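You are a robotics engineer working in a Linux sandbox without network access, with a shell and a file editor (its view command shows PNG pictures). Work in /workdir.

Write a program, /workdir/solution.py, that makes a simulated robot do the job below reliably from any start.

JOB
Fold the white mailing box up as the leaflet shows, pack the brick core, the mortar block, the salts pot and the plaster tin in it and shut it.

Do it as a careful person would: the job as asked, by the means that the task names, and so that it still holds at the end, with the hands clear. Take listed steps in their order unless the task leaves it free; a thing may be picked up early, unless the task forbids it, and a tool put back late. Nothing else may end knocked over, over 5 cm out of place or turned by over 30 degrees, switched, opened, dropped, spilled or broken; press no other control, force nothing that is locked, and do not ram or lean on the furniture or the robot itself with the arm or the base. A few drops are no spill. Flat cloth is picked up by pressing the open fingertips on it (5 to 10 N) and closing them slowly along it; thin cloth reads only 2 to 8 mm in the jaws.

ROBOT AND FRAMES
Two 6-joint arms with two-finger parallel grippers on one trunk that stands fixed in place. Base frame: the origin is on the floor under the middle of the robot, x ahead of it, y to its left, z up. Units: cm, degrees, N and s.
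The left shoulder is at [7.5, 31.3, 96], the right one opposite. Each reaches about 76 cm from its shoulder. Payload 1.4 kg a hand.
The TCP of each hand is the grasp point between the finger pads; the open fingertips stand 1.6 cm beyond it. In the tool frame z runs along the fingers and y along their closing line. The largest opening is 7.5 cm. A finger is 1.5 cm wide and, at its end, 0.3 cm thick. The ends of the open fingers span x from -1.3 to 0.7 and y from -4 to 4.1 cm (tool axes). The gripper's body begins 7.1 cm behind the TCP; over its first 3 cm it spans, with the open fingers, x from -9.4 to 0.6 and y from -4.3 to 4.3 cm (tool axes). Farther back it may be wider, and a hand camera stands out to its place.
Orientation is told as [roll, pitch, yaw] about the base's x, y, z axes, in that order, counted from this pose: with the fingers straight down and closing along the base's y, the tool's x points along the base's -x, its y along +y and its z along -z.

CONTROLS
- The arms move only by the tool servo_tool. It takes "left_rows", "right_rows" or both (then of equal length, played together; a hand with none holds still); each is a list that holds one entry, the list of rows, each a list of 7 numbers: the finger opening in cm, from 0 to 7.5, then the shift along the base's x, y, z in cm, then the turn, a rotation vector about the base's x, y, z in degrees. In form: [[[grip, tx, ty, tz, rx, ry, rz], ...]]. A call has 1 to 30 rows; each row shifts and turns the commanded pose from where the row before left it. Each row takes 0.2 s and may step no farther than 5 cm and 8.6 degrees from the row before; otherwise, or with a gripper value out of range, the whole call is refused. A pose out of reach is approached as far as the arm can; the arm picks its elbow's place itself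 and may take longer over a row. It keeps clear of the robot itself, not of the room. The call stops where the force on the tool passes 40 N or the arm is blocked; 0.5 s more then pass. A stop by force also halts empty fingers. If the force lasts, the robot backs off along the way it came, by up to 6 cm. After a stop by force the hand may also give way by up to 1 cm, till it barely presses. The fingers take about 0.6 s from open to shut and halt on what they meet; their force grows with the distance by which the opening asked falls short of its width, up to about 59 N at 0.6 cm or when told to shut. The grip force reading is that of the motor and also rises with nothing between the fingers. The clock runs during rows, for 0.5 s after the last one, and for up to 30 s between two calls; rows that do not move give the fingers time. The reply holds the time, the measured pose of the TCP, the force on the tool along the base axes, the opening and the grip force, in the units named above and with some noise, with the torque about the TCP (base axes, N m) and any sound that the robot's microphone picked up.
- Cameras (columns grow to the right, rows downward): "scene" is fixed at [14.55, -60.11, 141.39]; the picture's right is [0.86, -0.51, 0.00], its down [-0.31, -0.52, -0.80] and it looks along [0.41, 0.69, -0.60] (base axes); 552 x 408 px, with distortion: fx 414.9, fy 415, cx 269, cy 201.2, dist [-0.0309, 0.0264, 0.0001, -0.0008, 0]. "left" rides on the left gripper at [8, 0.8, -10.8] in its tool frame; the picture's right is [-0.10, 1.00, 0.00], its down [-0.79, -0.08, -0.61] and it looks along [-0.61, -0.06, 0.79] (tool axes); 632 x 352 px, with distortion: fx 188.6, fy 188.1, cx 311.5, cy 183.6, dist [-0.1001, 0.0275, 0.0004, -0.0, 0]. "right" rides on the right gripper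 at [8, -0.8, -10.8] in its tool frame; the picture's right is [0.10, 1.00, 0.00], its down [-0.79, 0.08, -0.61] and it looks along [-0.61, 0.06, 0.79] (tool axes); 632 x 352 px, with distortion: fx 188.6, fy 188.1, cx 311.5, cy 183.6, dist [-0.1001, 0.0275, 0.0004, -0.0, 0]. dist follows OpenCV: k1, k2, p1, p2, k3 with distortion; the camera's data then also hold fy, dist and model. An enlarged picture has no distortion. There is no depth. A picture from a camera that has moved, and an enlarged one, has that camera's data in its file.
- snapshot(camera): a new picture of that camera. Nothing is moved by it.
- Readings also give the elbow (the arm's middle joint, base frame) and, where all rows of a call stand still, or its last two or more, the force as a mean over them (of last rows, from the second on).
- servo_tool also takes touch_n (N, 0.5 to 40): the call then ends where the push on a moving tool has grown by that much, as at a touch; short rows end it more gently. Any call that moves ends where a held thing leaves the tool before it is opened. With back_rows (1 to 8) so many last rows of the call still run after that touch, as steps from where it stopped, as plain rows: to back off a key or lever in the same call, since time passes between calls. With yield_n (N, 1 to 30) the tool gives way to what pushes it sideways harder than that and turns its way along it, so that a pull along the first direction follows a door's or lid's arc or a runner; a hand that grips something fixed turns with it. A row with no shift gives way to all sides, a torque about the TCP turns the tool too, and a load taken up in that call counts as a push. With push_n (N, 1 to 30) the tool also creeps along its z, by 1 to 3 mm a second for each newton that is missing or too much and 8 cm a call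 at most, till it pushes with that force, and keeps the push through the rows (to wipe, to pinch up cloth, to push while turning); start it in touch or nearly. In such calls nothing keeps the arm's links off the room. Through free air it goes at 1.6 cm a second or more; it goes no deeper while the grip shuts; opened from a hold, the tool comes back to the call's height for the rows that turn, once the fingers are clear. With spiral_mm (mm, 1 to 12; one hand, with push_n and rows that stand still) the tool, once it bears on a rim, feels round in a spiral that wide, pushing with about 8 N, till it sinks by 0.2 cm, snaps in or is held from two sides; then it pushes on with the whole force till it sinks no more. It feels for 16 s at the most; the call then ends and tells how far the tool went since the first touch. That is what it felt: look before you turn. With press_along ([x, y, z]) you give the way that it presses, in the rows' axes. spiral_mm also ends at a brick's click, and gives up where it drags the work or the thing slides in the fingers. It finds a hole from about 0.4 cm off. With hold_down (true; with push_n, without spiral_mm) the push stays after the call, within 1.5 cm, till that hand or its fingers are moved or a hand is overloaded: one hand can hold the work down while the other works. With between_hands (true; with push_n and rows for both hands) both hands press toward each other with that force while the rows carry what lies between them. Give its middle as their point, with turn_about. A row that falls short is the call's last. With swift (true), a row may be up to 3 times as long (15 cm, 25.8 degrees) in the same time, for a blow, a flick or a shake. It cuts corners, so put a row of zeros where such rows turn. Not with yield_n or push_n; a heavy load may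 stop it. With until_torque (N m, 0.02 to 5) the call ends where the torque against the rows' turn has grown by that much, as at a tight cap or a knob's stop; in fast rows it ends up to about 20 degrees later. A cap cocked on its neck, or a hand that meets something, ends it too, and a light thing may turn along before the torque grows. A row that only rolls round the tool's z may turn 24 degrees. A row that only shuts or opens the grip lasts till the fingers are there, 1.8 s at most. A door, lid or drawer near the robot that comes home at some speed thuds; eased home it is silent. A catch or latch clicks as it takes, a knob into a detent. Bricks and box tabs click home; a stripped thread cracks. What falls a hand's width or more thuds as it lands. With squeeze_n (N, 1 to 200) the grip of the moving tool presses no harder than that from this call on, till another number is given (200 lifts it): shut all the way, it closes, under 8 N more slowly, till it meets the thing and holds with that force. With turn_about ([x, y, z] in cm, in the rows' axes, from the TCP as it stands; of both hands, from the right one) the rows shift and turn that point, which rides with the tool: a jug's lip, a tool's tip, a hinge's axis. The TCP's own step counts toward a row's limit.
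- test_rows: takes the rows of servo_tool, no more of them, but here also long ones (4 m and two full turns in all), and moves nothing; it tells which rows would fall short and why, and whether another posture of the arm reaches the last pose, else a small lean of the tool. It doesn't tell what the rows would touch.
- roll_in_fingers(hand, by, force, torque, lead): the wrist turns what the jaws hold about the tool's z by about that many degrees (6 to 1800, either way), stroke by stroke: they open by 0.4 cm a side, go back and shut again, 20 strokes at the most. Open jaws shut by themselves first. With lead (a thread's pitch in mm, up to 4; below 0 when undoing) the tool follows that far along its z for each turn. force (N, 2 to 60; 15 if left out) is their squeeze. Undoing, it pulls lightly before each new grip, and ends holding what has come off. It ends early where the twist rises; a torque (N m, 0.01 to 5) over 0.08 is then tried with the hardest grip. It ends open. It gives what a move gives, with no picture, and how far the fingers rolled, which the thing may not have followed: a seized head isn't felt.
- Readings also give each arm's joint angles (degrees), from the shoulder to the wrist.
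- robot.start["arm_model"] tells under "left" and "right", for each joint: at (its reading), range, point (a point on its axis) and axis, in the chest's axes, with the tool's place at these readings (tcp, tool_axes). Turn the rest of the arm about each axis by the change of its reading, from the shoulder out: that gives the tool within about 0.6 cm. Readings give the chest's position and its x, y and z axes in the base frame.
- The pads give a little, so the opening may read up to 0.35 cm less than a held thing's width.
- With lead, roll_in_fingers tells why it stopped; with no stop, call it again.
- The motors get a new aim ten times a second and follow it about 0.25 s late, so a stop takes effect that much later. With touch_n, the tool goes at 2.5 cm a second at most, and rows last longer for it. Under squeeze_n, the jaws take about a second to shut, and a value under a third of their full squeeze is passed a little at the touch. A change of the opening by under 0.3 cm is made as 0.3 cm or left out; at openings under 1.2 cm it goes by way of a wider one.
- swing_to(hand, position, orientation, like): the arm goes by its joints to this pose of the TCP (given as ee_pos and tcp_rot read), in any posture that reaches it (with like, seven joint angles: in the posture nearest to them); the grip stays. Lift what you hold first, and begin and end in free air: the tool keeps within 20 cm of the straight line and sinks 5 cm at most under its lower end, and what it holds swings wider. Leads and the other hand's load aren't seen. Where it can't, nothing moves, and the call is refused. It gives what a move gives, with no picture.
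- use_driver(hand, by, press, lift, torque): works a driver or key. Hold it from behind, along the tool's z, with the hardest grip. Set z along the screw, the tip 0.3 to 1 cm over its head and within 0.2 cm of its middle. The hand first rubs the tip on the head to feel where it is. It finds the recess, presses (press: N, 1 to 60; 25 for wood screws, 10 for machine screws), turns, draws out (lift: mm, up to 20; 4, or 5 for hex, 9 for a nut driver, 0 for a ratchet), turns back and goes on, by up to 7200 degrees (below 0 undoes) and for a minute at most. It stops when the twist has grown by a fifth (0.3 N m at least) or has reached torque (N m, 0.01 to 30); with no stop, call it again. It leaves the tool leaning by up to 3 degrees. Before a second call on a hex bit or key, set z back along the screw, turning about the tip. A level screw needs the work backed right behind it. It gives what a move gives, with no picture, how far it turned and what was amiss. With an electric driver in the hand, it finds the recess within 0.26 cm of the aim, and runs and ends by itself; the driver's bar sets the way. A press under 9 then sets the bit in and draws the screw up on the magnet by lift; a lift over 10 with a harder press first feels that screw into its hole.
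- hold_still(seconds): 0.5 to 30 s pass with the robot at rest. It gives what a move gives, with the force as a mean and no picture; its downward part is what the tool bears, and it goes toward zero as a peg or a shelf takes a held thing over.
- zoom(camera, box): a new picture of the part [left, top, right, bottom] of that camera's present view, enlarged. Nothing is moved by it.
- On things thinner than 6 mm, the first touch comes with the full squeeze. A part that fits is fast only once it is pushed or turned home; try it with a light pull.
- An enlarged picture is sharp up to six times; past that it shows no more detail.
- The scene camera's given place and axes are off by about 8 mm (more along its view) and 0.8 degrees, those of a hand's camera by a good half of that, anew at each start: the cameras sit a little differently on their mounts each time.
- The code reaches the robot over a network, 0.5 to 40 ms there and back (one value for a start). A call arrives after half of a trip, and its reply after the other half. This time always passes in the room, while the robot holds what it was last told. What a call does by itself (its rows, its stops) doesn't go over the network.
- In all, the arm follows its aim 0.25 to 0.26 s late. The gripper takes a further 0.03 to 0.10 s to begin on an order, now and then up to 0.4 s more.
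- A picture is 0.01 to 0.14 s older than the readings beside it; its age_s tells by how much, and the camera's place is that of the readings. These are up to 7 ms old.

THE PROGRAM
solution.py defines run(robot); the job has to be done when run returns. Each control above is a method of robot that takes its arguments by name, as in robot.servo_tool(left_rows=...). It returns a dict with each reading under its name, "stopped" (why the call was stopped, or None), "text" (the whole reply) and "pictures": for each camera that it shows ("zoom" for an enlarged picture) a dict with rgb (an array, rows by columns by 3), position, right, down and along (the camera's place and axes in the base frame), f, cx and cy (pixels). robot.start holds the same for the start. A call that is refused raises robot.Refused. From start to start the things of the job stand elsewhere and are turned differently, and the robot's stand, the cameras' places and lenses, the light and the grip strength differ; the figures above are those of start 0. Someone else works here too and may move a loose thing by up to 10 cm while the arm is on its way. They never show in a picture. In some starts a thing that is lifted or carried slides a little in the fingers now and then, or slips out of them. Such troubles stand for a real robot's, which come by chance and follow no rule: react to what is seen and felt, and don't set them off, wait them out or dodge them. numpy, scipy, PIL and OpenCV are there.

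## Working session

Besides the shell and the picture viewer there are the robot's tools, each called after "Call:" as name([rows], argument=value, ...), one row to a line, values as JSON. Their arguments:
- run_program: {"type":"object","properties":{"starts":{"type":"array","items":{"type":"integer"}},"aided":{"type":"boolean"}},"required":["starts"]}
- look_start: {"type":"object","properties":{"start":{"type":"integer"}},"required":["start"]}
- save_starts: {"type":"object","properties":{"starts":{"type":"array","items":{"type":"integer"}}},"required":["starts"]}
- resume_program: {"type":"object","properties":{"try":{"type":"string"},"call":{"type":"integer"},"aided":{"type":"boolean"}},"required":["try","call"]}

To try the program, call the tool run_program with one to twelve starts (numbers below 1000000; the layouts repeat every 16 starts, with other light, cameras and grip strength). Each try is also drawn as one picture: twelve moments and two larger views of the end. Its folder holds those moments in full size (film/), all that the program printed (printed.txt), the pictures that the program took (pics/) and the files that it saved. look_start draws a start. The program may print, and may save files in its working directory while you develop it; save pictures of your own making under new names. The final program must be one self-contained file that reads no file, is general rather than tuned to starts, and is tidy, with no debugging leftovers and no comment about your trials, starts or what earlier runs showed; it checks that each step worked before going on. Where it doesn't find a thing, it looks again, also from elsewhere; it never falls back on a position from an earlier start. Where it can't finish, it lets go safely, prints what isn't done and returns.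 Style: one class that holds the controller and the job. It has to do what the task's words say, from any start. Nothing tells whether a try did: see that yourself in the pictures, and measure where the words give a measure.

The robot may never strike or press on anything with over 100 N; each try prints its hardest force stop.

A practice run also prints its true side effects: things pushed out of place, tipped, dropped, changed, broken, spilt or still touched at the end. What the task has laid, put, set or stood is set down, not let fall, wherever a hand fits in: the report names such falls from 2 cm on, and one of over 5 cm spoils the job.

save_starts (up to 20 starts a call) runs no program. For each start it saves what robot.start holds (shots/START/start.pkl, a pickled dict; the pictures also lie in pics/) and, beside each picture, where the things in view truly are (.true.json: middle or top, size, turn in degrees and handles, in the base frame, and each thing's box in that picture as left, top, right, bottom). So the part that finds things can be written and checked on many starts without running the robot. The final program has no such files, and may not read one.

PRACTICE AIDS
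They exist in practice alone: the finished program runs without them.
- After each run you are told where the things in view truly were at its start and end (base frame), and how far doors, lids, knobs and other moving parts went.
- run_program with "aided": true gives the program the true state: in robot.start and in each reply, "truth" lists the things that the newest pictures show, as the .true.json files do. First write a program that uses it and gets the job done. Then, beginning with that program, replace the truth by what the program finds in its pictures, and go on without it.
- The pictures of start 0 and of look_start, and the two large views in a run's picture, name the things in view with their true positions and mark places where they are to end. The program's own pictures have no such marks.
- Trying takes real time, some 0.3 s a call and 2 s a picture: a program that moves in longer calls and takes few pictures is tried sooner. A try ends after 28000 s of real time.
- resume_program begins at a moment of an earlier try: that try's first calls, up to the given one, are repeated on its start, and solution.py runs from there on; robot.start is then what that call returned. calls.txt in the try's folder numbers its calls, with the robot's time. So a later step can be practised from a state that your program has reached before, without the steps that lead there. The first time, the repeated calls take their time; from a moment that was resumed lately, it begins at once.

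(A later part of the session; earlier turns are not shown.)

```bash
cd /workdir; cat src/d_ways.py
```

```text
    # ------------------------------------------------------------ families of hand paths

    def angle(self, name):
        return self.box[CREASE[name]]

    def on_card(self, name, u, v, box=None):
        R, origin = box_frames(self.box if box is None else box)
        return origin[NAMES.index(name)] + apply(R[NAMES.index(name)], vec(u, v, HALF))

    def hinge(self, name, box=None):
        """A crease's middle, its direction, and the panel's outward and inner directions at any angle."""
        box = (self.box if box is None else box).copy()
        box[CREASE[name]] = 0
        R, origin = (part[NAMES.index(name)] for part in box_frames(box))
        out, up = R @ (*PANELS[name].outward, 0), R[:, 2]
        return (origin + R @ (*PANELS[name].hinge, 0), np.cross(up, out),
                lambda a: times(cos(a), out) + times(sin(a), up),
                lambda a: times(cos(a), up) - times(sin(a), out))

    def pressing(self, name, us, vs, force, gap=0.0):
        """Press a panel down on the table."""
        def build(a):
            R = turn(UP, a["heading"]) @ DOWN @ turn(Y, a["lean"]) @ turn(X, a["tip"])
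            p = self.on_card(name, a["u"], a["v"]) - TIP * R[..., 2]
            p = p + times(0.65 * np.abs(R[..., 2, 0]) + 0.3 * np.abs(R[..., 2, 1]), UP)
            back = unit(2 * UP - R[..., 2])
            ways = [Way(p + 7.5 * back, R, gap), Way(p + 0.8 * back, R, gap, step=2, touch=(name,)),
                    Way(p, R, gap, -force * UP, step=0.6, touch=(name,))]
            return ways, (a["lean"] / 70) ** 2 + (a["tip"] / 50) ** 2

        return build, dict(u=us, v=vs, heading=(-180, 180), lean=(-45, 28), tip=(0, 0) if gap else (-30, 30))

    def dragging(self, stages):
        """Slide the card through these states with the open fingertips on its floor."""
        press, ranges = self.pressing("base", (-5, 5), (-4, 4), 5, 6)

        def build(a):
            ways, dislike = press(a)
            hover, near, down = ways
            for box in stages()[1:]:
                turned, offset = slid(self.box, box[:3] - self.box[:3], box[5] - self.box[5])
                near, hover, at = (way._replace(p=apply(turned, way.p) + offset, R=turned @ way.R, box=box)
                                   for way in (ways[1], ways[0], down))
                ways.append(at._replace(force=down.force + 2.5 * unit(at.p - ways[-1].p), step=1))
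            return ways + [near._replace(step=0.3), hover], dislike

        return build, ranges

    def prying(self, name, spans, places, angle, press, lift, follow=0.6, undercut=6):
        """Lift a panel off the table by the friction of one fingertip against its edge.

        The spans lead from the crease to that edge; the creases between them give a little.
        """
        def build(a):
            middle, along, out, inner = self.hinge(name)

            def way(t, beyond=0.0, rise=0.0, lifting=0.0, pressing=0.0, **more):
                slopes = t + min(0.6 * t, 12) * np.arange(len(spans))
                last = slopes[-1]
                aim = 90 - undercut + follow * last
                facing = axes(np.cross(inner(aim), -out(aim)), inner(aim), -out(aim)) @ turn(Y, a["slant"])
                p = middle + times(a["place"], along) + spans @ out(slopes) + beyond * out(last)
                p = p + times(0.65 * np.abs(sin(a["slant"])) - HALF + 0.03 + rise, inner(last))
                chord = atan(spans @ sin(slopes), spans @ cos(slopes))
                return Way(p - apply(facing, (0, -2, TIP)), facing @ turn(UP, 180 * (a["flip"] > 0)), 4,
                           lifting * inner(chord) - pressing * out(chord), **more)

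            ways = [way(0, 0.6, 5), way(0, 0.6, 0.7, step=2), way(0, 0.6, 0, -5, step=0.3),
                    way(0, 0.6, 0, -5, 0.7 * press), way(0, 0, 0, -3, press, step=0.25)]
            ways += [way(t, 0, 0, min(t / 15, 1) * lift, np.interp(t, (20, 45), (1, 0.8)) * press, step=0.8,
                         box=self.folded(**{name: t}), touch=NAMES) for t in np.linspace(0, angle, 7)[1:]]
            ways += [ways[-1]._replace(p=ways[-1].p + 1.0 * out(angle), force=NONE)]
            ways += [ways[-1]._replace(p=ways[-1].p + 2 * out(angle) + 3 * UP, step=2)]
            return ways, (a["slant"] / 60) ** 2 + ((a["place"] - np.mean(places)) / 12) ** 2

        return build, dict(place=places, slant=(-35, 35), flip=(-1, 1))

    def pushing(self, name, radius, places, angle, moment, deep=2.0, last_depth=2.0):
        """Fold a raised panel on: the shut fingers lift its edge and then slide down behind it."""
        def build(a):
            middle, along, out, inner = self.hinge(name)
            first = self.box[CREASE[name]]
            twist = turn(Y, a["slant"]) @ turn(UP, a["spin"])
            flat, narrow = np.abs(cos(a["spin"])), np.abs(sin(a["spin"]))
            ways = []
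            plain = min(angle, 135)
            for t in [*np.linspace(first, plain, 3 + int((plain - first) / 10)), *np.arange(angle, plain, -4)[::-1]]:
                aim = 90 - a["lean"] + a["follow"] * (t - first) / (angle - first)
                R = axes(np.cross(inner(aim), -out(aim)), inner(aim), -out(aim)) @ twist
                steep = aim + 10 * flat - t
                lowest = 0.65 * np.abs(R[..., 2, 0]) + 0.3 * np.abs(R[..., 2, 1])
                depth = np.interp(steep, (-5, 25), (last_depth, np.clip(radius * sin(min(first, 60)) - 0.5, 0.6, deep)))
                depth = np.minimum(depth, radius * sin(min(t, 60)) - 0.1 - lowest)
                touching = np.maximum(aim, t)
                proud = 0.65 * np.abs(dot(R[..., 0], inner(touching))) + 0.3 * np.abs(dot(R[..., 1], inner(touching)))
                tip = middle + times(a["place"], along) + radius * out(t) - times(depth, out(touching))
                tip = tip - times(HALF + proud + 0.12 * depth * flat * (steep > 5), inner(touching))
                bite = np.tan(np.radians(np.clip(steep - 25, 0, 60)))
                lever = radius - depth * (steep < 0)
                force = times(moment * np.interp(t, (45, 90, 135, 150), (1, 0.72, 0.72, 2.4)) / lever,
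                              inner(t) - times(bite + np.interp(t, (110, 135, 152), (0, 0.55, 0.35)), out(t)))
                riding = {n: -3 * max(t - 136, 0) for n in NAMES if "ear" in n and PANELS[n].parent == name and t > 135}
                ways.append(Way(tip - TIP * R[..., 2], R, 0, force, step=0.7, box=self.folded(**{name: t}, **riding),
                                touch=(name,), loose=times(steep < -20, out(t))))
            clear = ways[0]._replace(p=ways[0].p + 1.0 * out(0), force=NONE, step=2)
            ways = [clear._replace(p=clear.p + 5 * UP, touch=()), clear, ways[0]._replace(force=NONE)] + ways
            sprung = max(0.55 * angle, first)
            back = min(ways[3:], key=lambda way: abs(way.box[CREASE[name]] - sprung))
            ways.append(back._replace(p=back.p - 0.7 * inner(sprung) + 0.7 * UP, force=NONE, step=1))
            ways.append(ways[-1]._replace(p=ways[-1].p + 5 * UP, step=2.5))
            heel = dot(apply(R, (-0.7, 0, -0.7)), inner(angle))
            return ways, ((a["slant"] / 70) ** 2 + ((a["lean"] - 25) / 45) ** 2 + ((aim - 100) / 70) ** 2
                          + ((a["place"] - np.mean(places)) / 15) ** 2 + (angle > 120) * unease(-8 * (heel + 0.35)))

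        return build, dict(place=places, slant=(-45, 45), spin=(-10, 190), lean=(-10, 35), follow=(-20, 50))

    def gripping(self, name, us, vs, headings, stages, force=NONE, wide=4.0, spare=()):
        """Pinch a panel and take it through these states of the box. The heading is the fingers' on the flat card."""
        def build(a):
            boxes = stages()
            z = vec(cos(a["heading"]), sin(a["heading"]), 0)
            y = times(np.sign(a["flip"] + 1e-9), UP)
            grasp, at = axes(np.cross(y, z), y, z), vec(a["u"], a["v"], 0) - TIP * z

            def way(box, gap, back=0.0, **more):
                R, origin = (part[NAMES.index(name)] for part in box_frames(box))
                return Way(origin + apply(R, at - back * z), R @ grasp, gap, box=box, touch=(name,) + spare, **more)

            ways = [way(boxes[0], wide, 6.5), way(boxes[0], wide, step=1.5), way(boxes[0], 0, step=1)]
            ways += [way(box, 0, force=force, step=1.5) for box in boxes[1:]]
            ways += [way(boxes[-1], 2.5, step=1), way(boxes[-1], 2.5, 6.5, step=2)]
            return ways, ((a["heading"] - np.mean(headings)) / 70) ** 2 + ((a["u"] - np.mean(us)) / 10) ** 2

        return build, dict(u=us, v=vs, heading=headings, flip=(-1, 1))

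    def handling(self, stages, force=NONE):
        """Take the tray through these states by its double wall."""
        return self.gripping("front", (-5, 5), (-10.2, -10.2), (55, 125), stages, force, spare=("top", "inner"))

    def clamping(self):
        """Hold the tray down by its double wall."""
        build, ranges = self.handling(lambda: [self.box] * 2, -8 * UP)

        def hold(a):
            ways, dislike = build(a)
            return ways[:4], dislike

        return hold, ranges

    def tipping(self, angle=75):
        """Bend the back wall's crease by tipping the tray up about it."""
        def tipped(by, back):
            box = self.folded(back=back)
            box[3] -= by
            box[:3] += self.hinge("back")[0] - self.hinge("back", box)[0]
            return box

        return self.handling(lambda: [tipped(t, max(t, self.angle("back"))) for t in np.linspace(0, angle, 9)]
                             + [tipped(t, max(t, 0.55 * angle)) for t in np.linspace(angle, 0, 5)[1:]], -2 * UP)

    def winging(self, name, back, angle=157):
        """Roll a wing over on to the lid, which is held at this slope."""
        def stages():
            first = max(self.angle(name), 25)
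            boxes = [self.folded(**{name: first})]
            boxes += [self.folded(back=back, lid=0, flap=min(0, 120 - t), **{name: t})
                      for t in [*np.linspace(first, angle, 6), 120, 94]]
            return boxes + [self.folded(back=35, lid=0, **{name: 94})]

        s = PANELS[name].outward[0]
        return self.gripping(name, sorted((13.1 * s, 13.6 * s)), (23.4, 23.9), (-125 - 15 * s, -55 - 15 * s), stages,
                             wide=6.5, spare=("flap", "lid"))

    def flapping(self, back, angle=113):
        """Bend the flap only so far that it will still press against the front wall from inside."""
        def stages():
            first, last = self.box, self.folded(back=back, lid=0, flap=angle)
            return [first + t * (last - first) for t in np.linspace(0, 1, 7)] + [
                self.folded(back=b, lid=0, flap=t) for b, t in ((back, 85), (40, 69), (30, 67))]

        return self.gripping("flap", (-6, 6), (30, 30.4), (-145, -35), stages)

    def carrying(self, name, spot):
        """Take a sample from where it is and set it down on this spot of the box's floor."""
        def build(a):
            askew = (a["heading"] - self.headings.get(name, a["heading"]) + 45) % 90 - 45
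            wide = SIZES[name][0] * (cos(askew) + np.abs(sin(askew))) + 1.4
            R = turn(UP, a["heading"]) @ DOWN @ turn(Y, a["lean"])
            turned = turn(UP, a["turn"]) @ R
            take = np.append(self.places[name][:2], TABLE + 2.0) + 0 * R[..., 2]
            at = vec(spot[0] + a["u"], spot[1] + a["v"])
            put = self.on_card("base", at[..., 0], at[..., 1]) + 2.0 * UP
            ways = [Way(take + 4 * UP - 3 * R[..., 2], R, OPEN), Way(take, R, OPEN, step=1.5, touch=(name,)),
                    Way(take, R, 0, touch=(name,)), Way(take + 3 * UP, R, 0, step=1.5, touch=(name,))]
            ways = [way._replace(fixed=True) for way in ways]
            ways += [Way(put + 7 * UP, turned, 0), Way(put + 1 * UP, turned, wide, step=1.5),
                     Way(put, turned, wide, -3 * UP, step=0.5), Way(put + 8 * UP, turned, wide, step=2)]
            return ways, ((a["lean"] / 50) ** 2 + (a["turn"] / 300) ** 2 + (askew / 15) ** 2 + (a["u"] ** 2 + a["v"] ** 2) / 4
                          + sum(unease(3 * (length(at - other) - 5.2)) for other in self.packed.values()))

        return build, dict(heading=(-180, 180), lean=(-50, 35), turn=(-150, 150), u=(-0.6, 0.6), v=(-0.4, 0.8))

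    def seating(self):
        """Pinch the double wall and rock inwards, which shears the inner wall down into its slots."""
        def build(a):
            middle, along, out, inner = self.hinge("front")
            tip = middle + times(a["place"], along) + 3.7 * out(90) + 0.3 * inner(90)

            def way(aim, gap, rise=0.0, **more):
                R = axes(np.cross(inner(aim), -out(aim)), inner(aim), -out(aim)) @ turn(Y, a["slant"])
                return Way(tip + rise * UP - TIP * R[..., 2], R @ turn(UP, 180 * (a["flip"] > 0)), gap,
                           touch=("front", "top", "inner"), **more)

            ways = [way(90, 3.5, 6), way(90, 1.6, step=1), way(90, 0, step=0.5)]
            ways += [way(aim, 0, force=-10 * UP, step=0.5) for aim in (90, 105, 120)]
            return ways + [way(110, 3.5, step=1), way(110, 3.5, 6)], (a["slant"] / 30) ** 2 + (a["place"] / 6) ** 2

        return build, dict(place=(-4, 4), slant=(-25, 25), flip=(-1, 1))

    def poking(self, name, angle):
        """Swing an ear in with the shut fingers, low down, so that its wall is hardly pushed."""
        def build(a):
            middle, along, out, inner = self.hinge(name)
            first = self.box[CREASE[name]]
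            along = along * np.sign(along[2])
            finger = BALLS[FROM_TIP < 4.3, 1:4] - (0, 0, TIP)
            ways, dislike = [], (a["about x"] ** 2 + a["about y"] ** 2) / 60 ** 2
            for t in np.linspace(first, angle, 10):
                heading = a["heading"] + a["follow"] * (t - first) * np.cross(out(0), inner(0))[2]
                R = turn(vec(a["about x"], a["about y"], 0)) @ turn(UP, heading) @ DOWN
                facing = unit(inner(t) * (1, 1, 0))
                proud = dot(apply(R[..., None, :, :], finger), facing) + RADIUS[FROM_TIP < 4.3]
                dislike = dislike + np.maximum(proud.max(-1) - 1.1, 0) / 4
                proud = proud[..., finger[:, 2] > -1.2].max(-1)
                p = middle - 1.3 * along + 4.4 * out(t) - times(proud + HALF, facing)
                ways.append(Way(p - TIP * R[..., 2], R, 0, np.interp(t, (30, 90), (1.7, 1.1)) * facing, step=0.9,
                                box=self.folded(**{name: t}), touch=(name,)))
            clear = ways[0]._replace(p=ways[0].p - (1.4 + 4 * length(along[:2])) * unit(inner(first) * (1, 1, 0)),
                                     force=NONE, step=2, touch=())
            ways = [clear._replace(p=clear.p + 5.5 * UP), clear] + ways
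            back = min(ways[2:], key=lambda way: abs(way.box[CREASE[name]] - 0.6 * angle))
            ways.append(back._replace(p=back.p - 1.2 * inner(0.6 * angle), force=NONE, step=1))
            ways.append(ways[-1]._replace(p=ways[-1].p + 5.5 * UP, step=2.5))
            return ways, dislike

        return build, {"about x": (-35, 35), "about y": (-35, 35), "heading": (-180, 180), "follow": (0, 0.8)}

    def rolling(self):
        """Tip the inner wall over with one finger and squeeze it home against the other."""
        def build(a):
            middle, along, out, inner = self.hinge("front")
            first, bent = self.angle("front"), self.angle("top") + self.angle("inner")
            stages = [(first, bent, 0.5), (first / 2 + 43, bent + 2, 1)]
            stages += [stage for stage in ((92, 8, 2), (94, 25, 3.3), (94, 45, 3.5), (93, 65, 3.5), (91, 80, 4), (86, 88, 4),
                                           (86, 100, 4.5), (87, 112, 5.5), (88, 122, 7), (89, 132, 8), (90, 145, 8), (90, 160, 6),
                                           (90, 180, 4)) if stage[1] > bent + 4]
            ways = []
            for front, t, force in stages:
                top = min(0.8 * t, 85)
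                aim = 90 - np.interp(t, (0, 90, 120, 160), (1, 0.7, 0.6, 0)) * a["lean"]
                facing = axes(np.cross(inner(aim), -out(aim)), inner(aim), -out(aim)) @ turn(Y, a["slant"])
                crest = middle + times(a["place"], along) + 5.48 * out(front) + 0.63 * out(front + top)
                tip = crest + 3.8 * out(front + t) - (HALF + 0.3 * max(cos(t), 0)) * inner(front + t)
                gap = OPEN if t < 115 else 0.9 + 3.8 * sin(t) + np.interp(t, (120, 160), (1.0, 0))
                tip = tip + times(0.65 * np.abs(sin(a["slant"])) * sin(t), UP)
                ways.append(Way(tip - apply(facing, (0, gap / 2, TIP)), facing @ turn(UP, 180 * (a["flip"] > 0)), gap,
                                force * inner(min(front + t + 10 * (t > 85), 195)), step=0.6,
                                box=self.folded(front=front, top=top, inner=t - top), touch=("front", "top", "inner")))
            clear = ways[0]._replace(p=ways[0].p + 2.5 * out(0), force=NONE, step=2)
            ways = [clear._replace(p=clear.p + 4 * UP, touch=()), clear] + ways
            ways.append(ways[-1]._replace(gap=0))
            ways.append(ways[-1]._replace(gap=3.0, force=NONE))
            ways.append(ways[-1]._replace(p=ways[-1].p + 7 * UP, step=2))
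            return ways, (a["slant"] / 50) ** 2 + ((a["lean"] - 25) / 40) ** 2 + (a["place"] / 10) ** 2

        return build, dict(place=(-5, 5), slant=(-35, 35), flip=(-1, 1), lean=(10, 35))

    def shutting_stages(self):
        """States of the box as the lid is swept over (9), the flap tucked in (8) and the lid pressed home (3)."""
        first, flap = self.angle("back") + self.angle("lid"), self.angle("flap")
        stages = [(t, flap) for t in (*np.linspace(first, max(first, 90), 5), *np.linspace(max(first, 90), 150, 5)[1:])]
        stages += [(150, flap)] * 3 + [(150, flap + 15), (149, 100), (150, 116), (159, 114), (167, 110)]
        stages += [(170, 96), (176, 92), (181, 90)]
        return [self.folded(back=max(min(t, 90) - self.angle("lid") * (t < 90), self.angle("back")),
                            lid=max(t - 90, self.angle("lid")), flap=folded) for t, folded in stages]

    def closing(self):
        """Sweep the lid over with one finger and press it home, while the other finger backs the box."""
        def build(a):
            boxes = self.shutting_stages()
            along, out, inner = self.hinge("back")[1:]
            first = self.angle("back") + self.angle("lid")
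            start = np.clip((19.8 * sin(min(first, 60)) - 1) / 0.85, 1, 5)
            ways = []
            for i, box in enumerate(boxes):
                t = box[CREASE["back"]] + box[CREASE["lid"]]
                depth = np.interp(t, (first, first + 25), (0, -0.8)) + start + np.interp(t, (90, 135), (0, 9.6 - start))
                aim = np.interp(t, (30, 70), (1, 0)) * (38 - a["lean"]) + np.interp(i, (6, 8, 9, 10, 14, 19), (52, 74, 74, 52, 52, 64))
                facing = axes(np.cross(inner(aim), -out(aim)), inner(aim), -out(aim)) @ turn(Y, a["slant"])
                touching = np.maximum(t, aim + 11)
                tip = self.on_card("lid", a["place"], 27.46, box) - HALF * inner(t) - times(depth, out(touching))
                proud = 0.65 * np.abs(sin(a["slant"])) * sin(touching - aim) + 0.3 * np.abs(cos(touching - aim))
                tip = tip - times(HALF + proud, inner(touching))
                behind = (self.on_card("back", 0, 12, box) - tip) @ out(0) + 0.35 + 0.4 * np.abs(sin(a["slant"]))
                gap = 0 if i < 9 else OPEN if i < 11 else behind / sin(aim)
                ways.append(Way(tip - apply(facing, vec(0, gap / 2, TIP)), facing @ turn(UP, 180 * (a["flip"] > 0)), gap,
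                                np.interp(t, (90, 135, 152, 168, 181), (1.2, 2, 2, 3.5, 9)) * inner(t), step=1,
                                box=box, touch=("lid", "flap", "back", "back ear+", "back ear-")))
            clear = ways[0]._replace(p=ways[0].p + 1.5 * out(0), force=NONE, step=2)
            ways = [clear._replace(p=clear.p - 7 * clear.R[..., 2]), clear, ways[0]._replace(force=NONE)] + ways
            ways.append(ways[-1]._replace(p=ways[-1].p + 1 * UP + 0.7 * out(0), force=NONE, step=0.25))
            ways.append(ways[-1]._replace(p=ways[-1].p + 6 * UP + 5 * out(0), step=2))
            return ways, (a["slant"] / 40) ** 2 + ((a["lean"] - 45) / 30) ** 2 + (a["place"] / 5) ** 2

        return build, dict(place=(-4, 4), slant=(-30, 30), flip=(-1, 1), lean=(35, 55))

    def tucking(self):
        """Keep the box from sliding while its lid is swept over, then push the flap in behind the front wall."""
        def build(a):
            boxes = self.shutting_stages()
            middle, along, out, inner = self.hinge("front")
            aim = a["aim"]
            R = axes(np.cross(inner(aim), -out(aim)), inner(aim), -out(aim)) @ turn(Y, a["slant"])
            R = R @ turn(UP, 180 * (a["flip"] > 0))

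            def against(point, normal, box, room=0.0, force=NONE, **more):
                proud = np.abs(normal @ R) @ (0.65, 0.3, 0)
                return Way(point + times(2 * HALF + proud + room, normal) - TIP * R[..., 2], R, 0, force,
                           box=box, touch=("front", "inner", "top", "flap"), **more)

            def on_flap(box, *more):
                normal = -box_frames(box)[0][NAMES.index("flap")][:, 2]
                return against(self.on_card("flap", a["place"], 31.1, box), normal, box, *more, step=0.6)

            wall = self.on_card("front", a["place"], -9.7)
            ways = [against(wall + 6 * UP, out(0), None, 2), against(wall, out(0), None, 1.5, step=2)]
            ways += [against(wall, out(0), box, step=0.4) for box in boxes[:1] + boxes[:9]]
            ways += [against(wall + 4 * UP, out(0), boxes[9], 3.5, step=2), on_flap(boxes[10], 1.5), on_flap(boxes[11])]
            ways += [on_flap(box, 0, -force * out(0)) for box, force in zip(boxes[12:17], (1.5, 2.5, 3, 3, 2.5))]
            ways += [against(wall + 6 * UP, out(0), box, room, step=1) for box, room in zip(boxes[17:], (1, 3, 3))]
            ways += [ways[-1], ways[-1]._replace(p=ways[-1].p + 3 * UP, step=2)]
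            return ways, (a["place"] / 4) ** 2 + (a["slant"] / 60) ** 2 + ((aim - 48) / 30) ** 2

        return build, dict(place=(-3, 3), aim=(35, 60), slant=(-40, 40), flip=(-1, 1))
```

```bash
cd /workdir; cat src/e_job.py
```

```text
    # ------------------------------------------------------------ carrying them out

    def note(self, *a):
        pass

    def park(self, hand):
        self.travel(hand, Way(MOUNT[hand] * (1, 1.3, 1) + (22, 0, 4), DOWN, self.now[hand].gap))

    def let_go(self):
        for hand in HANDS:
            ways, self.retreat[hand] = self.retreat[hand], []
            if ways:
                self.follow({hand: ways})

    def approach(self, hand, ways):
        """Go to the first of these ways, with the other hand clear of all of them."""
        other = OTHER[hand]
        if not self.retreat[other] and self.crowding(self.judge(hand, ways, 1)[1], self.present_balls(other)).max() > 0.5:
            self.park(other)
        self.travel(hand, ways[0])

    @staticmethod
    def ways(plan, hand):
        return plan.roles[hand][0](plan.settings[hand])[0]

    def best_plan(self, works, help=None, may_slide=False):
        plans = [self.choose({hand: work, **({OTHER[hand]: help} if help else {})}, may_slide)
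                 for work in works for hand in HANDS]
        return min(plans, key=lambda plan: plan.cost)

    def arrange(self, works, help=None, may_slide=True):
        """Plan a step. Where it is awkward, first slide the box to a better place."""
        plan = self.best_plan(works, help)
        self.note("plan", plan)
        if may_slide and plan.cost > 4.5:
            elsewhere = self.best_plan(works, help, True)
            self.note("else", elsewhere)
            if elsewhere.cost < plan.cost - 1.5:
                self.slide(*elsewhere.slide.values())
                plan = self.choose(elsewhere.roles, like=elsewhere)
                self.note("then", plan)
        if plan.cost > 15:
            raise Setback("the hands can't get there")
        return plan

    def team_up(self, works, hold=None, may_slide=True):
        """Have one hand hold the box, if need be, and the other wait over its work. Gives that hand and its ways."""
        plan = self.arrange(works, hold, may_slide)
        hand = next(iter(plan.roles))
        if hold:
            holder = OTHER[hand]
            self.approach(holder, self.ways(plan, holder))
            self.look((holder,))
            ways = self.ways(plan, holder)
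            self.follow({holder: ways[1:]})
            self.retreat[holder] = [ways[1]._replace(step=0.2 if ways[1].gap > 5 else 1), ways[0]]
            self.doubt(0.2, 0.5)
        self.approach(hand, self.ways(plan, hand))
        self.look()
        return hand, self.ways(plan, hand)

    def touch_on(self, hand, ways):
        """All ways begin with a hover, a place close by the work and the first touch."""
        self.follow({hand: ways[1:2]})
        self.settle(hand)
        self.follow({hand: ways[2:3]})

    def leave(self, hand, ways, dwell=0):
        """A crease that is held for a while springs back less."""
        if dwell:
            self.reading = self.robot.hold_still(seconds=dwell)
        self.follow({hand: ways})
        self.let_go()

    def play(self, hand, ways, *stops, dwell=0):
        """Follow the ways in a few goes."""
        self.touch_on(hand, ways)
        for a, b in zip((3,) + stops, stops + (-2,)):
            self.follow({hand: ways[a:b]})
        self.leave(hand, ways[-2:], dwell)

    def bend(self, hand, ways, dwell=0):
        """Follow the ways as hard as it takes."""
        self.touch_on(hand, ways)
        self.push_on({hand: ways[3:-2]})
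        self.leave(hand, ways[-2:], dwell)

    def twist(self, hand, ways, peak, dwell):
        """Follow the ways of a pinch, with a pause at one of them."""
        self.touch_on(hand, ways)
        self.held[hand] = "card"
        for way in ways[3:peak + 1]:
            self.follow({hand: [way]})
        if dwell:
            self.reading = self.robot.hold_still(seconds=dwell)
        if ways[peak + 1:-2]:
            self.follow({hand: ways[peak + 1:-2]})
        self.held[hand] = None
        self.leave(hand, ways[-2:])

    def push_on(self, paths):
        """Play the ways one by one, pushing harder where the fingertips fall behind."""
        extra = {hand: NONE for hand in paths}
        stages = [dict(zip(paths, ways)) for ways in zip(*paths.values())]
        for stage in stages:
            for _ in range(3):
                self.follow({hand: [self.bearable(hand, way._replace(force=way.force + extra[hand]))]
                             for hand, way in stage.items()})
                worst = 0
                for hand, way in stage.items():
                    short, more = (v - way.loose * dot(v, way.loose) for v in (-self.miss(hand), extra[hand]))
                    more = 0.85 * more + np.clip(short, -1.5, 1.5) * (1.0, 1.0, 3.0)
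                    extra[hand] = more * min(1, 1 / (length(more / (5, 5, 14)) + 1e-9))
                    worst = max(worst, length(short * (1, 1, 1.5)))
                if worst < (0.45 if stage is stages[-1] else 0.8):
                    break
            if worst > 3:
                break

    # ------------------------------------------------------------ the steps

    def calibrate(self):
        """Look at the flat card with each hand from varied postures."""
        for hand in HANDS:
            seen = []

            def build(a):
                R = turn(vec(a["about x"], a["about y"], 0)) @ turn(UP, a["heading"]) @ DOWN
                p = vec(self.box[0] + a["x"], self.box[1] + a["y"] * np.sign(MOUNT[hand][1]), TABLE + a["z"])
                at, axis = self.camera_mount[hand]
                facing = dot(apply(R, axis[:, 2]), unit(self.on_card("base", 0, 4) - p - apply(R, at)))
                wrist = arm_joints(hand, p, R)[..., 3:] / (25, 25, 60)
                alike = sum(np.exp(-dot(wrist - old, wrist - old) / 2) for old in seen)
                return [Way(p, R, 0.0)], alike + 3 * (1 - facing)

            ranges = {"x": (-12, 6), "y": (-5, 16), "z": (8, 16), "about x": (-35, 35), "about y": (-35, 35),
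                      "heading": (-180, 180)}
            ways = []
            for _ in range(6):
                ways += self.ways(self.choose({hand: (build, ranges)}, count=120), hand)
                seen.append(arm_joints(hand, *ways[-1][:2])[3:] / (25, 25, 60))
            for i in np.argsort([wrist[2] for wrist in seen]):
                self.approach(hand, [ways[i]])
                self.look((hand,))
            self.park(hand)

    def survey(self):
        for hand in HANDS:
            self.park(hand)
        self.find_card()
        self.nearest = self.box[0] - 8
        self.calibrate()
        self.find_things()

    def slide(self, x, y, angle):
        """Shift and turn the box on the table."""
        pose = [0, 1, 5]
        goal = self.box[pose] + (x, y, angle)

        def stages():
            boxes = np.tile(self.box, (5, 1))
            boxes[:, pose] = np.linspace(self.box[pose], goal, 5)
            return list(boxes)

        if self.angle("inner") > 60:
            self.twist(*self.team_up([self.handling(stages)], may_slide=False), 6, 0)
        else:
            self.bend(*self.team_up([self.dragging(stages)], may_slide=False))
        self.box[pose] = goal
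        self.doubt(1.5, 4)
        self.check()

    def raise_side(self, side):
        s = PANELS[side].outward[0]
        hold = self.pressing("base", sorted((-1 * s, -5.5 * s)), (-3.5, 3.5), 26, 6)
        if self.angle(side) < 13:
            self.play(*self.team_up([self.prying(side, [5.47], (-4, 4), 50, 8.7, 4)], hold), 4, 5, dwell=8)
            self.check(**{side: 24})
        if self.angle(side) >= 13:
            self.bend(*self.team_up([self.pushing(side, 5.47, (-5, 5), 151, 18, 2.0, 0.9)], hold), dwell=12)
            self.check(**{side: 88}, **{ear: -22 for ear in NAMES if PANELS[ear].parent == side})

    def fold_ear(self, ear):
        self.bend(*self.team_up([self.poking(ear, 152)], self.pressing("base", (-6, 6), (-6, 6), 15, 6)), dwell=12)
        self.check(**{ear: 88, PANELS[ear].parent: 87})

    def square_side(self, side):
        hold = self.pressing("base", (-6, 6), (-5, 5), 15, 6)
        self.play(*self.team_up([self.pushing(side, 5.47, (-5, 5), 95, 18)], hold))
        self.check(**{side: 88})

    def raise_front(self, front):
        if self.angle(front) < 7:
            work = self.prying(front, [5.48, 0.63, 5.32], (-2, 2), 33, 6, 2.5, 0.7)
            self.play(*self.team_up([work], self.pressing("base", (-2, 2), (-2, 3), 22, 6)), 4, 5, 9, dwell=8)
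            self.check(front=13, top=0, inner=0)
        if self.angle(front) >= 7:
            work = self.pushing(front, 11.43, (-2, 2), 100, 26, 4.5, 4.5)
            self.bend(*self.team_up([work], self.pressing("base", (-2, 2), (0, 4), 19, 6)), dwell=10)
            self.check(front=52, top=5, inner=3)

    def roll_front(self):
        if self.angle("top") + self.angle("inner") < 150:
            self.bend(*self.team_up([self.rolling()], self.pressing("base", (-3, 3), (2, 5), 19, 6)))
            self.check(front=90, top=75, inner=105)
        if self.angle("top") + self.angle("inner") >= 150 and self.clicks < 2:
            self.play(*self.team_up([self.seating()]))
            self.check(front=90, top=90, inner=90)

    def raise_back(self, back):
        self.twist(*self.team_up([self.tipping()]), 10, 10)
        self.check(back=31, lid=0)

    def fold_wing(self, wing):
        works = [self.winging(wing, back) for back in (35, 55)]
        self.twist(*self.team_up(works, self.pressing("base", (-6, 6), (-4.5, -1), 15, 6)), 8, 12)
        self.check(**{wing: 92, "back": 32, "lid": 0, "flap": 0})

    def fold_flap(self, flap):
        self.twist(*self.team_up([self.flapping(back) for back in (20, 32)], self.clamping()), 8, 10)
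        self.check(flap=67, back=25, lid=0)

    def pack(self, name):
        free = [spot for spot in SPOTS if all(length(spot - other) > 3 for other in self.packed.values())]
        plan = self.arrange([self.carrying(name, spot) for spot in free])
        hand = next(iter(plan.roles))
        self.approach(hand, self.ways(plan, hand))
        self.find_things()
        ways = self.ways(plan, hand)
        self.follow({hand: ways[1:2]})
        self.settle(hand, 0.25)
        self.follow({hand: ways[2:3]}, squeeze_n=15)
        self.held[hand] = name
        del self.places[name]
        self.follow({hand: ways[3:4]})
        self.travel(hand, ways[4])
        self.follow({hand: [way._replace(gap=0) for way in ways[5:7]]})
        self.held[hand] = None
        self.follow({hand: [ways[6]._replace(force=NONE, step=1)]}, squeeze_n=200)
        self.follow({hand: ways[7:]})
        self.packed[name] = (turn(UP, -self.box[5]) @ (ways[6].p - self.box[:3]))[:2]
        self.check()

    def shut(self):
        plan = self.arrange([self.closing()], self.tucking())
        hand, other = plan.roles
        self.approach(other, self.ways(plan, other))
        self.travel(hand, self.ways(plan, hand)[0])
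        self.look()
        ways = {each: self.ways(plan, each) for each in HANDS}
        for each in (other, hand):
            self.touch_on(each, ways[each])
        self.push_on({hand: ways[hand][3:12]})
        self.follow({hand: ways[hand][12:15]})
        self.follow({other: ways[other][12:14]})
        self.settle(other)
        self.push_on({each: ways[each][14:-2] for each in HANDS})
        self.leave(hand, ways[hand][-2:], 8)
        self.leave(other, ways[other][-2:])
        self.check(lid=93, back=88, flap=86)

    # ------------------------------------------------------------ the job

    def persist(self, step, *arguments, done, enough=None, tries=5):
        """Repeat a step till it has worked. From the third try on, less is enough."""
        for attempt in range(tries + 1):
            if done() or (attempt >= 2 and enough and enough()):
                return
            if attempt < tries:
                try:
                    self.note("try", step.__name__, *arguments)
                    step(*arguments)
                except Setback as setback:
                    self.note("setback", setback)
                    self.let_go()
                    self.check()
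        raise Unfinished(" ".join([step.__name__.replace("_", " "), *arguments]))

    def fold(self, step, name, good, enough):
        self.persist(step, name, done=lambda: self.angle(name) >= good, enough=lambda: self.angle(name) >= enough)

    def by_distance(self, kind):
        return sorted((name for name in NAMES if kind in name), key=lambda name: self.hinge(name)[0][0])

    def steps(self):
        S = [self.survey]
        S += [lambda i=i: self.fold(self.raise_side, self.by_distance("side")[i], 80, 70) for i in range(2)]
        S += [lambda n=n: self.fold(self.fold_ear, n, 80, 70) for n in NAMES if "ear" in n]
        S += [lambda n=n: self.fold(self.square_side, n, 83, 70) for n in ("side+", "side-")]
        S += [lambda: self.fold(self.raise_front, "front", 40, 30)]
        S += [lambda: self.persist(self.roll_front, done=lambda: self.clicks >= 2)]
        S += [lambda: self.fold(self.raise_back, "back", 22, 15)]
        S += [lambda n=n: self.fold(self.fold_wing, n, 86, 82) for n in ("wing+", "wing-")]
        S += [lambda: self.fold(self.fold_flap, "flap", 58, 50)]
        S += [lambda n=n: self.persist(self.pack, n, done=lambda: n in self.packed) for n in SIZES]
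        S += [lambda: self.persist(self.shut, done=lambda: self.angle("back") + self.angle("lid") > 170, tries=1)]
        return S


def run(robot):
    job = BoxPacker(robot)
    for step in job.steps():
        step()
```

```bash
cd /workdir; cat src/c_see.py src/z_dev.py
```

```text
    # ------------------------------------------------------------ seeing

    def photograph(self, camera, close=False):
        """A new picture with the arms' readings at that time. A close one of the scene shows only the box."""
        if close and camera == "scene":
            whole = dict(self.robot.start["pictures"]["scene"], camera=camera)
            R, origin = (part[EDGE_OWNER] for part in box_frames(self.box))
            points = (apply(R, EDGE_POINTS[:]) + origin)[::4, None] + 4 * np.vstack([np.eye(3), -np.eye(3)])
            pixels = project(whole, *self.camera_pose(whole), points).reshape(-1, 2)
            corners = np.clip([pixels.min(0), pixels.max(0)], 0, whole["rgb"].shape[1::-1])
            picture = self.robot.zoom(camera=camera, box=corners.astype(int).ravel().tolist())["pictures"]["zoom"]
        else:
            picture = self.robot.snapshot(camera=camera)["pictures"][camera]
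        picture = dict(picture, camera=camera, joints={hand: self.read_joints(hand) for hand in HANDS},
                       gaps={hand: self.reading[hand + "_finger_gap"] for hand in HANDS}, shake=0.3)
        if camera in HANDS:
            (eye, view), (at, axis) = stated_pose(picture), self.camera_mount[camera]
            R = view @ axis.T
            q = arm_joints(camera, eye - R @ at, R)
            picture["joints"][camera] = q - LINK_GIVE * joint_load(camera, q, self.now[camera].force)
            picture["shake"] = 1 + length(self.now[camera].force) / 5
        return self.develop(picture)

    def develop(self, picture):
        white = cv2.GaussianBlur(np.log(picture["rgb"].min(2).astype(np.float32) + 20), (0, 0), 0.8)
        return dict(picture, white=white)

    def camera_pose(self, picture, state=None):
        state = self.state if state is None else state
        camera = picture["camera"]
        if camera == "scene":
            eye, view = stated_pose(picture)
            return eye + state[..., SCENE][..., :3], turn(state[..., SCENE][..., 3:]) @ view
        errors = state[..., ARM[camera]]
        p, R = self.true_pose(camera, picture["joints"][camera], errors)
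        at, axis = self.camera_mount[camera]
        return p + apply(R, at + errors[..., 16:19]), R @ turn(errors[..., 19:22]) @ axis

    def behind_arms(self, picture, eye, rays):
        """Which rays pass through or close by an arm."""
        hidden = np.zeros(rays.shape[:-1], bool)
        for hand in HANDS:
            balls = self.balls(self.true_links(hand, picture["joints"][hand]), picture["gaps"][hand]) - eye
            own = hand == picture["camera"]
            shown = (LINK == 3) & ~CAMERA_BALLS & (FROM_TIP < 12) if own else LINK >= 0
            radius = RADIUS[shown] + (0.7 if own else 1.0 + 0.06 * FROM_TIP[shown])
            along = np.maximum(rays @ balls[shown].T, 0)
            hidden |= (dot(balls[shown], balls[shown]) - along ** 2 < radius ** 2).any(-1)
        return hidden

    def silhouette(self, picture, eye, view, frames):
        """Points of the box's outline that the picture shows, their outward directions, panels and cm a pixel."""
        R = frames[0][EDGE_OWNER]
        points = apply(R, EDGE_POINTS) + frames[1][EDGE_OWNER]
        outward, normal = apply(R, EDGE_OUTWARD), R[:, :, 2]
        away = unit(np.cross(np.cross(outward, normal), points - eye))
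        away *= np.sign(dot(away, outward))[:, None]
        points = points + times(HALF * np.tanh(5 * dot(away, normal)), normal)
        pixels = project(picture, eye, view, points)
        size = 0.05 / (length(project(picture, eye, view, points + 0.05 * away) - pixels) + 1e-9)
        height, width = picture["white"].shape
        keep = (pixels > 4).all(1) & (pixels < (width - 5, height - 5)).all(1) & (size < 1)
        points, away, owner, size = points[keep], away[keep], EDGE_OWNER[keep], size[keep]
        keep = ~self.behind_arms(picture, eye, unit(points - eye))
        for offset, on_card in ((2 * size + 0.2, False), (-1.5 * size - 0.15, True)):
            keep &= (cast(frames, eye, unit(points + times(offset, away) - eye))[0] >= 0) == on_card
        return points[keep], away[keep], owner[keep], size[keep]

    def edge_rows(self, picture, state, jolt, spread, shrink):
        """Find the outline near where the state puts it: offsets, their slopes in the state, reach, panels."""
        steps = np.vstack([state, state + 1e-3 * np.eye(len(state))[:BOX.start]])
        eyes, views = self.camera_pose(picture, steps)
        spins = np.vstack([np.radians(rotvec(views[1:] @ views[0].T)) / 1e-3, np.zeros((3, 3)), np.radians(np.eye(3))])
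        shifts = np.vstack([(eyes[1:] - eyes[0]) / 1e-3, np.eye(3), np.zeros((3, 3))])
        eye, view = eyes[0] + jolt[:3], turn(jolt[3:]) @ views[0]
        frames = box_frames(state[BOX])
        points, away, owner, size = self.silhouette(picture, eye, view, frames)
        by_camera = -(away @ shifts.T + np.cross(points - eye, away) @ spins.T)
        hinges = apply(frames[0], np.array([[*p.hinge, 0] for p in PANELS.values()])) + frames[1]
        folds = apply(frames[0], np.cross([[*p.outward, 0] for p in PANELS.values()], UP))
        whole = turn(UP, state[BOX][5])
        by_pose = np.radians(np.cross(points - state[BOX][:3], away) @ whole)
        by_crease = np.radians(dot(np.cross(folds, points[:, None] - hinges), away[:, None])) * MOVES[owner]
        slopes = np.hstack([by_camera[:, :-6], away, by_pose, by_crease, by_camera[:, -6:]])
        doubt = np.sqrt(dot(slopes[:, :-6] @ spread, slopes[:, :-6])) / size
        reach = np.maximum(np.minimum(2.5 * doubt, 36) * shrink, 3)
        marks = np.linspace(-1, 1, 49) * reach[:, None]
        lines = points[:, None] + times(marks * size[:, None], away[:, None])
        half = times(np.maximum(0.7, reach / 20) * size, away)[:, None]
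        drop = np.nan_to_num(sample(picture["white"], project(picture, eye, view, lines - half))
                             - sample(picture["white"], project(picture, eye, view, lines + half)))
        drop[self.behind_arms(picture, eye, unit(lines[:, ::4] - eye)).repeat(4, 1)[:, :49]] = 0
        best = (drop * np.exp(-0.5 * np.linspace(-1, 1, 49) ** 2)).argmax(1)
        rows = np.arange(len(best))
        found = (drop[rows, best] > 0.08) & (best > 0) & (best < 48)
        return marks[rows, best] * size, slopes, reach, size, found, owner

    def fit(self, pictures):
        """Refine the whole state on the card's outline. Gives, by panel, how much was in view and how much matched."""
        count = len(self.state)
        size_all = count + 6 * len(pictures)
        prior = np.zeros((size_all, size_all))
        prior[:count, :count] = np.linalg.inv(self.spread)
        jolts = np.concatenate([p["shake"] * np.array([0.07] * 3 + [0.15] * 3) for p in pictures])
        prior[count:, count:] = np.diag(jolts ** -2.0)
        change = np.zeros(size_all)
        for shrink in (1, 1, 0.7, 0.5, 0.35, 0.25, 0.15, 0.1, 0, 0):
            parts = []
            for i, picture in enumerate(pictures):
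                own = slice(count + 6 * i, count + 6 * i + 6)
                offset, slopes, *rest = self.edge_rows(picture, self.state + change[:count], change[own],
                                                       self.spread, shrink)
                wide = np.zeros((len(offset), size_all))
                wide[:, :count], wide[:, own] = slopes[:, :count], slopes[:, count:]
                parts.append((offset, wide, *rest))
            offset, slopes, reach, size, found, owner = (np.concatenate(part) for part in zip(*parts))
            noise = np.hypot(reach * size / 5, 0.05)
            step = np.zeros(size_all)
            for _ in range(5):
                weight = found / (1 + ((offset - slopes @ step) / noise) ** 2) / (2.5 * noise) ** 2
                known = prior + slopes.T @ (slopes * weight[:, None])
                step = np.linalg.solve(known, slopes.T @ (weight * offset) - prior @ change)
            change += step
        matched = found & (np.abs(offset - slopes @ step) < 1.2 * size + 0.1)
        tally = np.array([np.bincount(owner, weights, len(NAMES)) for weights in (None, matched)], float)
        return self.state + change[:count], np.linalg.inv(known)[:count, :count], tally

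    def doubt(self, shift=0.0, heading=0.0, **creases):
        """Admit that the box may have slid, turned or folded."""
        for index, amount in [(0, shift), (1, shift), (5, heading)] + [(CREASE[n], a) for n, a in creases.items()]:
            self.spread[BOX.start + index, BOX.start + index] += amount ** 2

    def expect(self, index, value, doubt):
        """Set one value of the box's state anew, given by its index or its crease's name."""
        i = BOX.start + CREASE.get(index, index)
        self.state[i] = value
        self.spread[i, :] = self.spread[:, i] = 0
        self.spread[i, i] = doubt ** 2

    def look(self, cameras=("scene",) + HANDS):
        self.state, self.spread, tally = self.fit([self.photograph(camera, True) for camera in cameras])
        return tally

    def check(self, **angles):
        for name, angle in angles.items():
            self.expect(name, angle, 8)
        self.doubt(0.5, 2)
        self.look()



# ================= development harness =================
import os, pickle, time, traceback, sys
np.set_printoptions(precision=2, suppress=True, linewidth=220)
import types
_m = types.ModuleType('solmod'); sys.modules['solmod'] = _m; _m.Way = Way; Way.__module__ = 'solmod'
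LIVE = 'runs' in os.getcwd()
def LOG(*a):
    if LIVE:
        with open('log.txt', 'a') as f: print(*a, file=f)
    else: print(*a, flush=True)
def DUMP(name, x):
    if LIVE:
        with open(name, 'ab') as f: pickle.dump(x, f)
def START(): return int(os.getcwd().split('start')[-1].split('_')[0]) if LIVE else int(os.environ.get('START', 0))
PART = {'front wall': 'front', 'wall top': 'top', 'inner wall': 'inner', 'back wall': 'back', 'lid': 'lid', 'lid flap': 'flap'}
for _w, _t in (('right', '+'), ('left', '-')):
    PART.update({_w + ' side': 'side' + _t, _w + ' front ear': 'front ear' + _t, _w + ' back ear': 'back ear' + _t, _w + ' lid wing': 'wing' + _t})
SHORT = {n: n.replace('front ear', 'fe').replace('back ear', 'be').replace('side', 's').replace('wing', 'w') for n in NAMES}
class Proxy:
    def __init__(s, r, calls=0):
        s.r = r; s.start = r.start; s.Refused = r.Refused; s.calls = calls; s.moves = 0; s.truth = {}; s.age = {}; s.absorb(r.start)
    def absorb(s, rep):
        T = rep.get('truth') or []
        if isinstance(T, dict): T = T['things']
        T = {t['name'].replace('white mailing box ', ''): t for t in T}
        s.age.update({k: s.moves for k in T}); s.truth.update(T)
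    def __getattr__(s, n):
        def f(**k):
            s.calls += 1; s.moves += n not in ('snapshot', 'zoom'); rep = getattr(s.r, n)(**k); s.absorb(rep)
            for l in rep.get('text', '').split('\n'):
                if any(w in l.lower() for w in ('sound', 'heard', 'click', 'thud', 'out of reach')): LOG(f'   ## c{s.calls}', l[-100:])
            if rep.get('stopped'): LOG(f'   ## c{s.calls} stopped', rep['stopped'])
            return rep
        return f
    def angles(s): return {PART[k]: t['now'] for k, t in s.truth.items() if k in PART and s.age.get(k) == s.moves}
    def text(s, full=False):
        b = s.truth.get('white mailing box')
        if not b: return ''
        now = {SHORT[PART[k]]: round(t['now']) for k, t in sorted(s.truth.items()) if k in PART}; now['at'] = '%.1f,%.1f,%.0f/%s' % (*b['centre'][:2], b['yaw'], b['tilt'])
        old = s.__dict__.setdefault('shown', {k: 0 for k in SHORT.values()})
        new = {k: v for k, v in now.items() if full and v or (v != old.get(k) if k == 'at' else abs(v - old.get(k, 0)) > 1)}; old.update(new)
        return ' '.join(f'{k}={v}' for k, v in new.items())
def fmt(x):
    if isinstance(x, Plan): return f'{x.cost:.1f} ' + ' '.join(h[0] + fmt(v) for h, v in x.settings.items()) + (' SLIDE' + fmt(x.slide) if x.slide else '')
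    if isinstance(x, dict): return '{' + ' '.join(f'{k}:{fmt(v)}' for k, v in x.items()) + '}'
    return f'{x:.1f}' if isinstance(x, float) else str(x)
class Dev(BoxPacker):
    cheat = True
    def note(s, *a): LOG(f' c{s.robot.calls}', *map(fmt, a))
    def follow(s, paths, **k):
        super().follow(paths, **k)
        for h in paths:
            if s.now[h].step >= 2 and not s.now[h].force.any() and length(s.miss(h)) < 0.7:
                t = s.robot.text()
                if t: LOG(f"   . c{s.robot.calls} {h[0]} |", t)
                continue
            LOG(f"   . c{s.robot.calls} {h[0]} z{(lambda p, R: p[2] + TIP * R[2, 2] - TABLE)(*s.true_pose(h)):.1f}", *np.round(turn(UP, -s.box[5]) @ s.miss(h), 1), 'F', *np.round(turn(UP, -s.box[5]) @ s.felt(h), 1), *(['g', s.reading[h + '_finger_gap']] if s.now[h].gap or s.held[h] else []), '|', s.robot.text())
    def send(s, aims, **k):
        try: return super().send(aims, **k)
        finally: s.record()
    def record(s):
        box = s.box.copy()
        for k, t in s.robot.truth.items():
            if k in PART: box[CREASE[PART[k]]] = t['now']
        rec = dict(call=s.robot.calls, box=box, truth=dict(s.robot.truth), hands={})
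        for h in HANDS:
            q = s.read_joints(h); F = s.felt(h)
            rec['hands'][h] = (*s.true_pose(h, q - LINK_GIVE * joint_load(h, q, F)), s.reading[h + '_finger_gap'], F, s.now[h].p, s.now[h].R, s.now[h].gap)
        DUMP('rec.pkl', rec)
    def develop(s, p):
        s.__dict__.setdefault('raw', []).append(dict(p, rgb=cv2.imencode('.png', p['rgb'])[1]))
        return super().develop(p)
    def event(s, kind, before, **more):
        DUMP('looks.pkl', dict(kind=kind, call=s.robot.calls, pictures=s.__dict__.pop('raw', []), before=before, state=s.state.copy(), spread=s.spread.copy(), mount=s.camera_mount,
             truth=dict(s.robot.truth), angles=s.robot.angles(), packed=dict(s.packed), places=dict(s.places), **more))
    def things_cheat(s):
        for n, t in s.robot.truth.items():
            if n in SIZES and n not in s.packed and n not in s.held.values():
                s.places[n] = np.array(t['centre'])
                if n == 'mortar block': s.headings[n] = t['yaw']
    def find_card(s):
        if not s.cheat: return super().find_card()
        for c in HANDS + ('scene',): s.photograph(c)
        s.event('find_card', (s.state.copy(), s.spread.copy()))
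        b = s.robot.truth['white mailing box']; s.things_cheat()
        s.expect(0, b['centre'][0], 1); s.expect(1, b['centre'][1], 1); s.expect(5, b['yaw'], 2)
        foot = {0: 74, 1: 69, 2: 57, 3: 75, 4: 63, 5: 71, 6: 72, 7: 62, 8: 58, 9: 63, 10: 71, 11: 67, 12: 67, 13: 62, 14: 71, 15: 62}[START() % 16]
        s.to_leaflet = np.hypot(np.maximum(foot - FLOOR_PLAN[..., 0], 0), np.maximum(np.abs(FLOOR_PLAN[..., 1] - b['centre'][1]) - 30, 0))
        s.look(('scene',))
    def find_things(s):
        for c in HANDS + ('scene',): s.photograph(c)
        s.event('things', (s.state.copy(), s.spread.copy())); s.things_cheat()
    def look(s, cameras=('scene',) + HANDS, expected=None):
        before = s.state.copy(), s.spread.copy()
        pictures = [s.photograph(c, True) for c in cameras]
        if expected is not None: s.doubt(0.5, 2)
        for n, v in s.robot.angles().items():
            if abs(v - s.angle(n)) > 1: s.expect(n, v, 1)
        b = s.robot.truth['white mailing box']
        if s.robot.age['white mailing box'] == s.robot.moves:
            if length(s.box[:2] - b['centre'][:2]) > 2 or abs((s.box[5] - b['yaw'] + 180) % 360 - 180) > 4:
                LOG('   POSE OFF', s.box[[0, 1, 5]], b['centre'][:2], b['yaw'])
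                s.expect(0, b['centre'][0], 1); s.expect(1, b['centre'][1], 1); s.expect(5, s.box[5] + (b['yaw'] - s.box[5] + 180) % 360 - 180, 2)
        s.state, s.spread, t = s.fit(pictures)
        s.event('look' if expected is None else 'check', before, expected=expected)
        if expected is not None: LOG(f' c{s.robot.calls} check {int(t[1].sum())}/{int(t[0].sum())}', ' '.join(f'{SHORT[n]}={s.angle(n):.0f}' for n in expected), '@', *np.round(s.box[[0, 1, 5]], 1))
        return t
    def check(s, **angles):
        if not LIVE:
            for n, v in angles.items(): s.expect(n, v, 1)
            if angles.get('top') == 90: s.clicks = 2
            return
        s.look(expected=angles)
def run(robot):
    first = 0; job = None
    src = CONFIG.get('resume', {}); src = src.get(START()) if isinstance(src, dict) else src
    if src and robot.start.get('clock', 0) > 0.01:
        calls, D, first, start = pickle.load(open(f'/workdir/runs/{src}.pkl', 'rb'))
        job = Dev.__new__(Dev); job.__dict__.update(D); job.robot = Proxy(robot, calls); job.robot.truth = {**job.old_truth, **job.robot.truth}; job.robot.start = start
    else: job = Dev(Proxy(robot))
    job.cheat = CONFIG.get('cheat', True)
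    steps = job.steps()
    for i in range(first, min(len(steps), CONFIG.get('until', 99))):
        LOG(f'== {i} call {job.robot.calls} t={job.reading["clock"]:.0f} cpu={time.process_time():.0f}')
        try: steps[i]()
        except Exception: LOG(traceback.format_exc()[-400:]); break
        job.old_truth = job.robot.truth
        if LIVE: pickle.dump((job.robot.calls, {k: v for k, v in job.__dict__.items() if k != 'robot'}, i + 1, dict(job.robot.start)), open(f'state{i + 1}.pkl', 'wb'))
    LOG(f'== end call {job.robot.calls} t={job.reading["clock"]:.0f} cpu={time.process_time():.0f}', job.robot.text(True))
```

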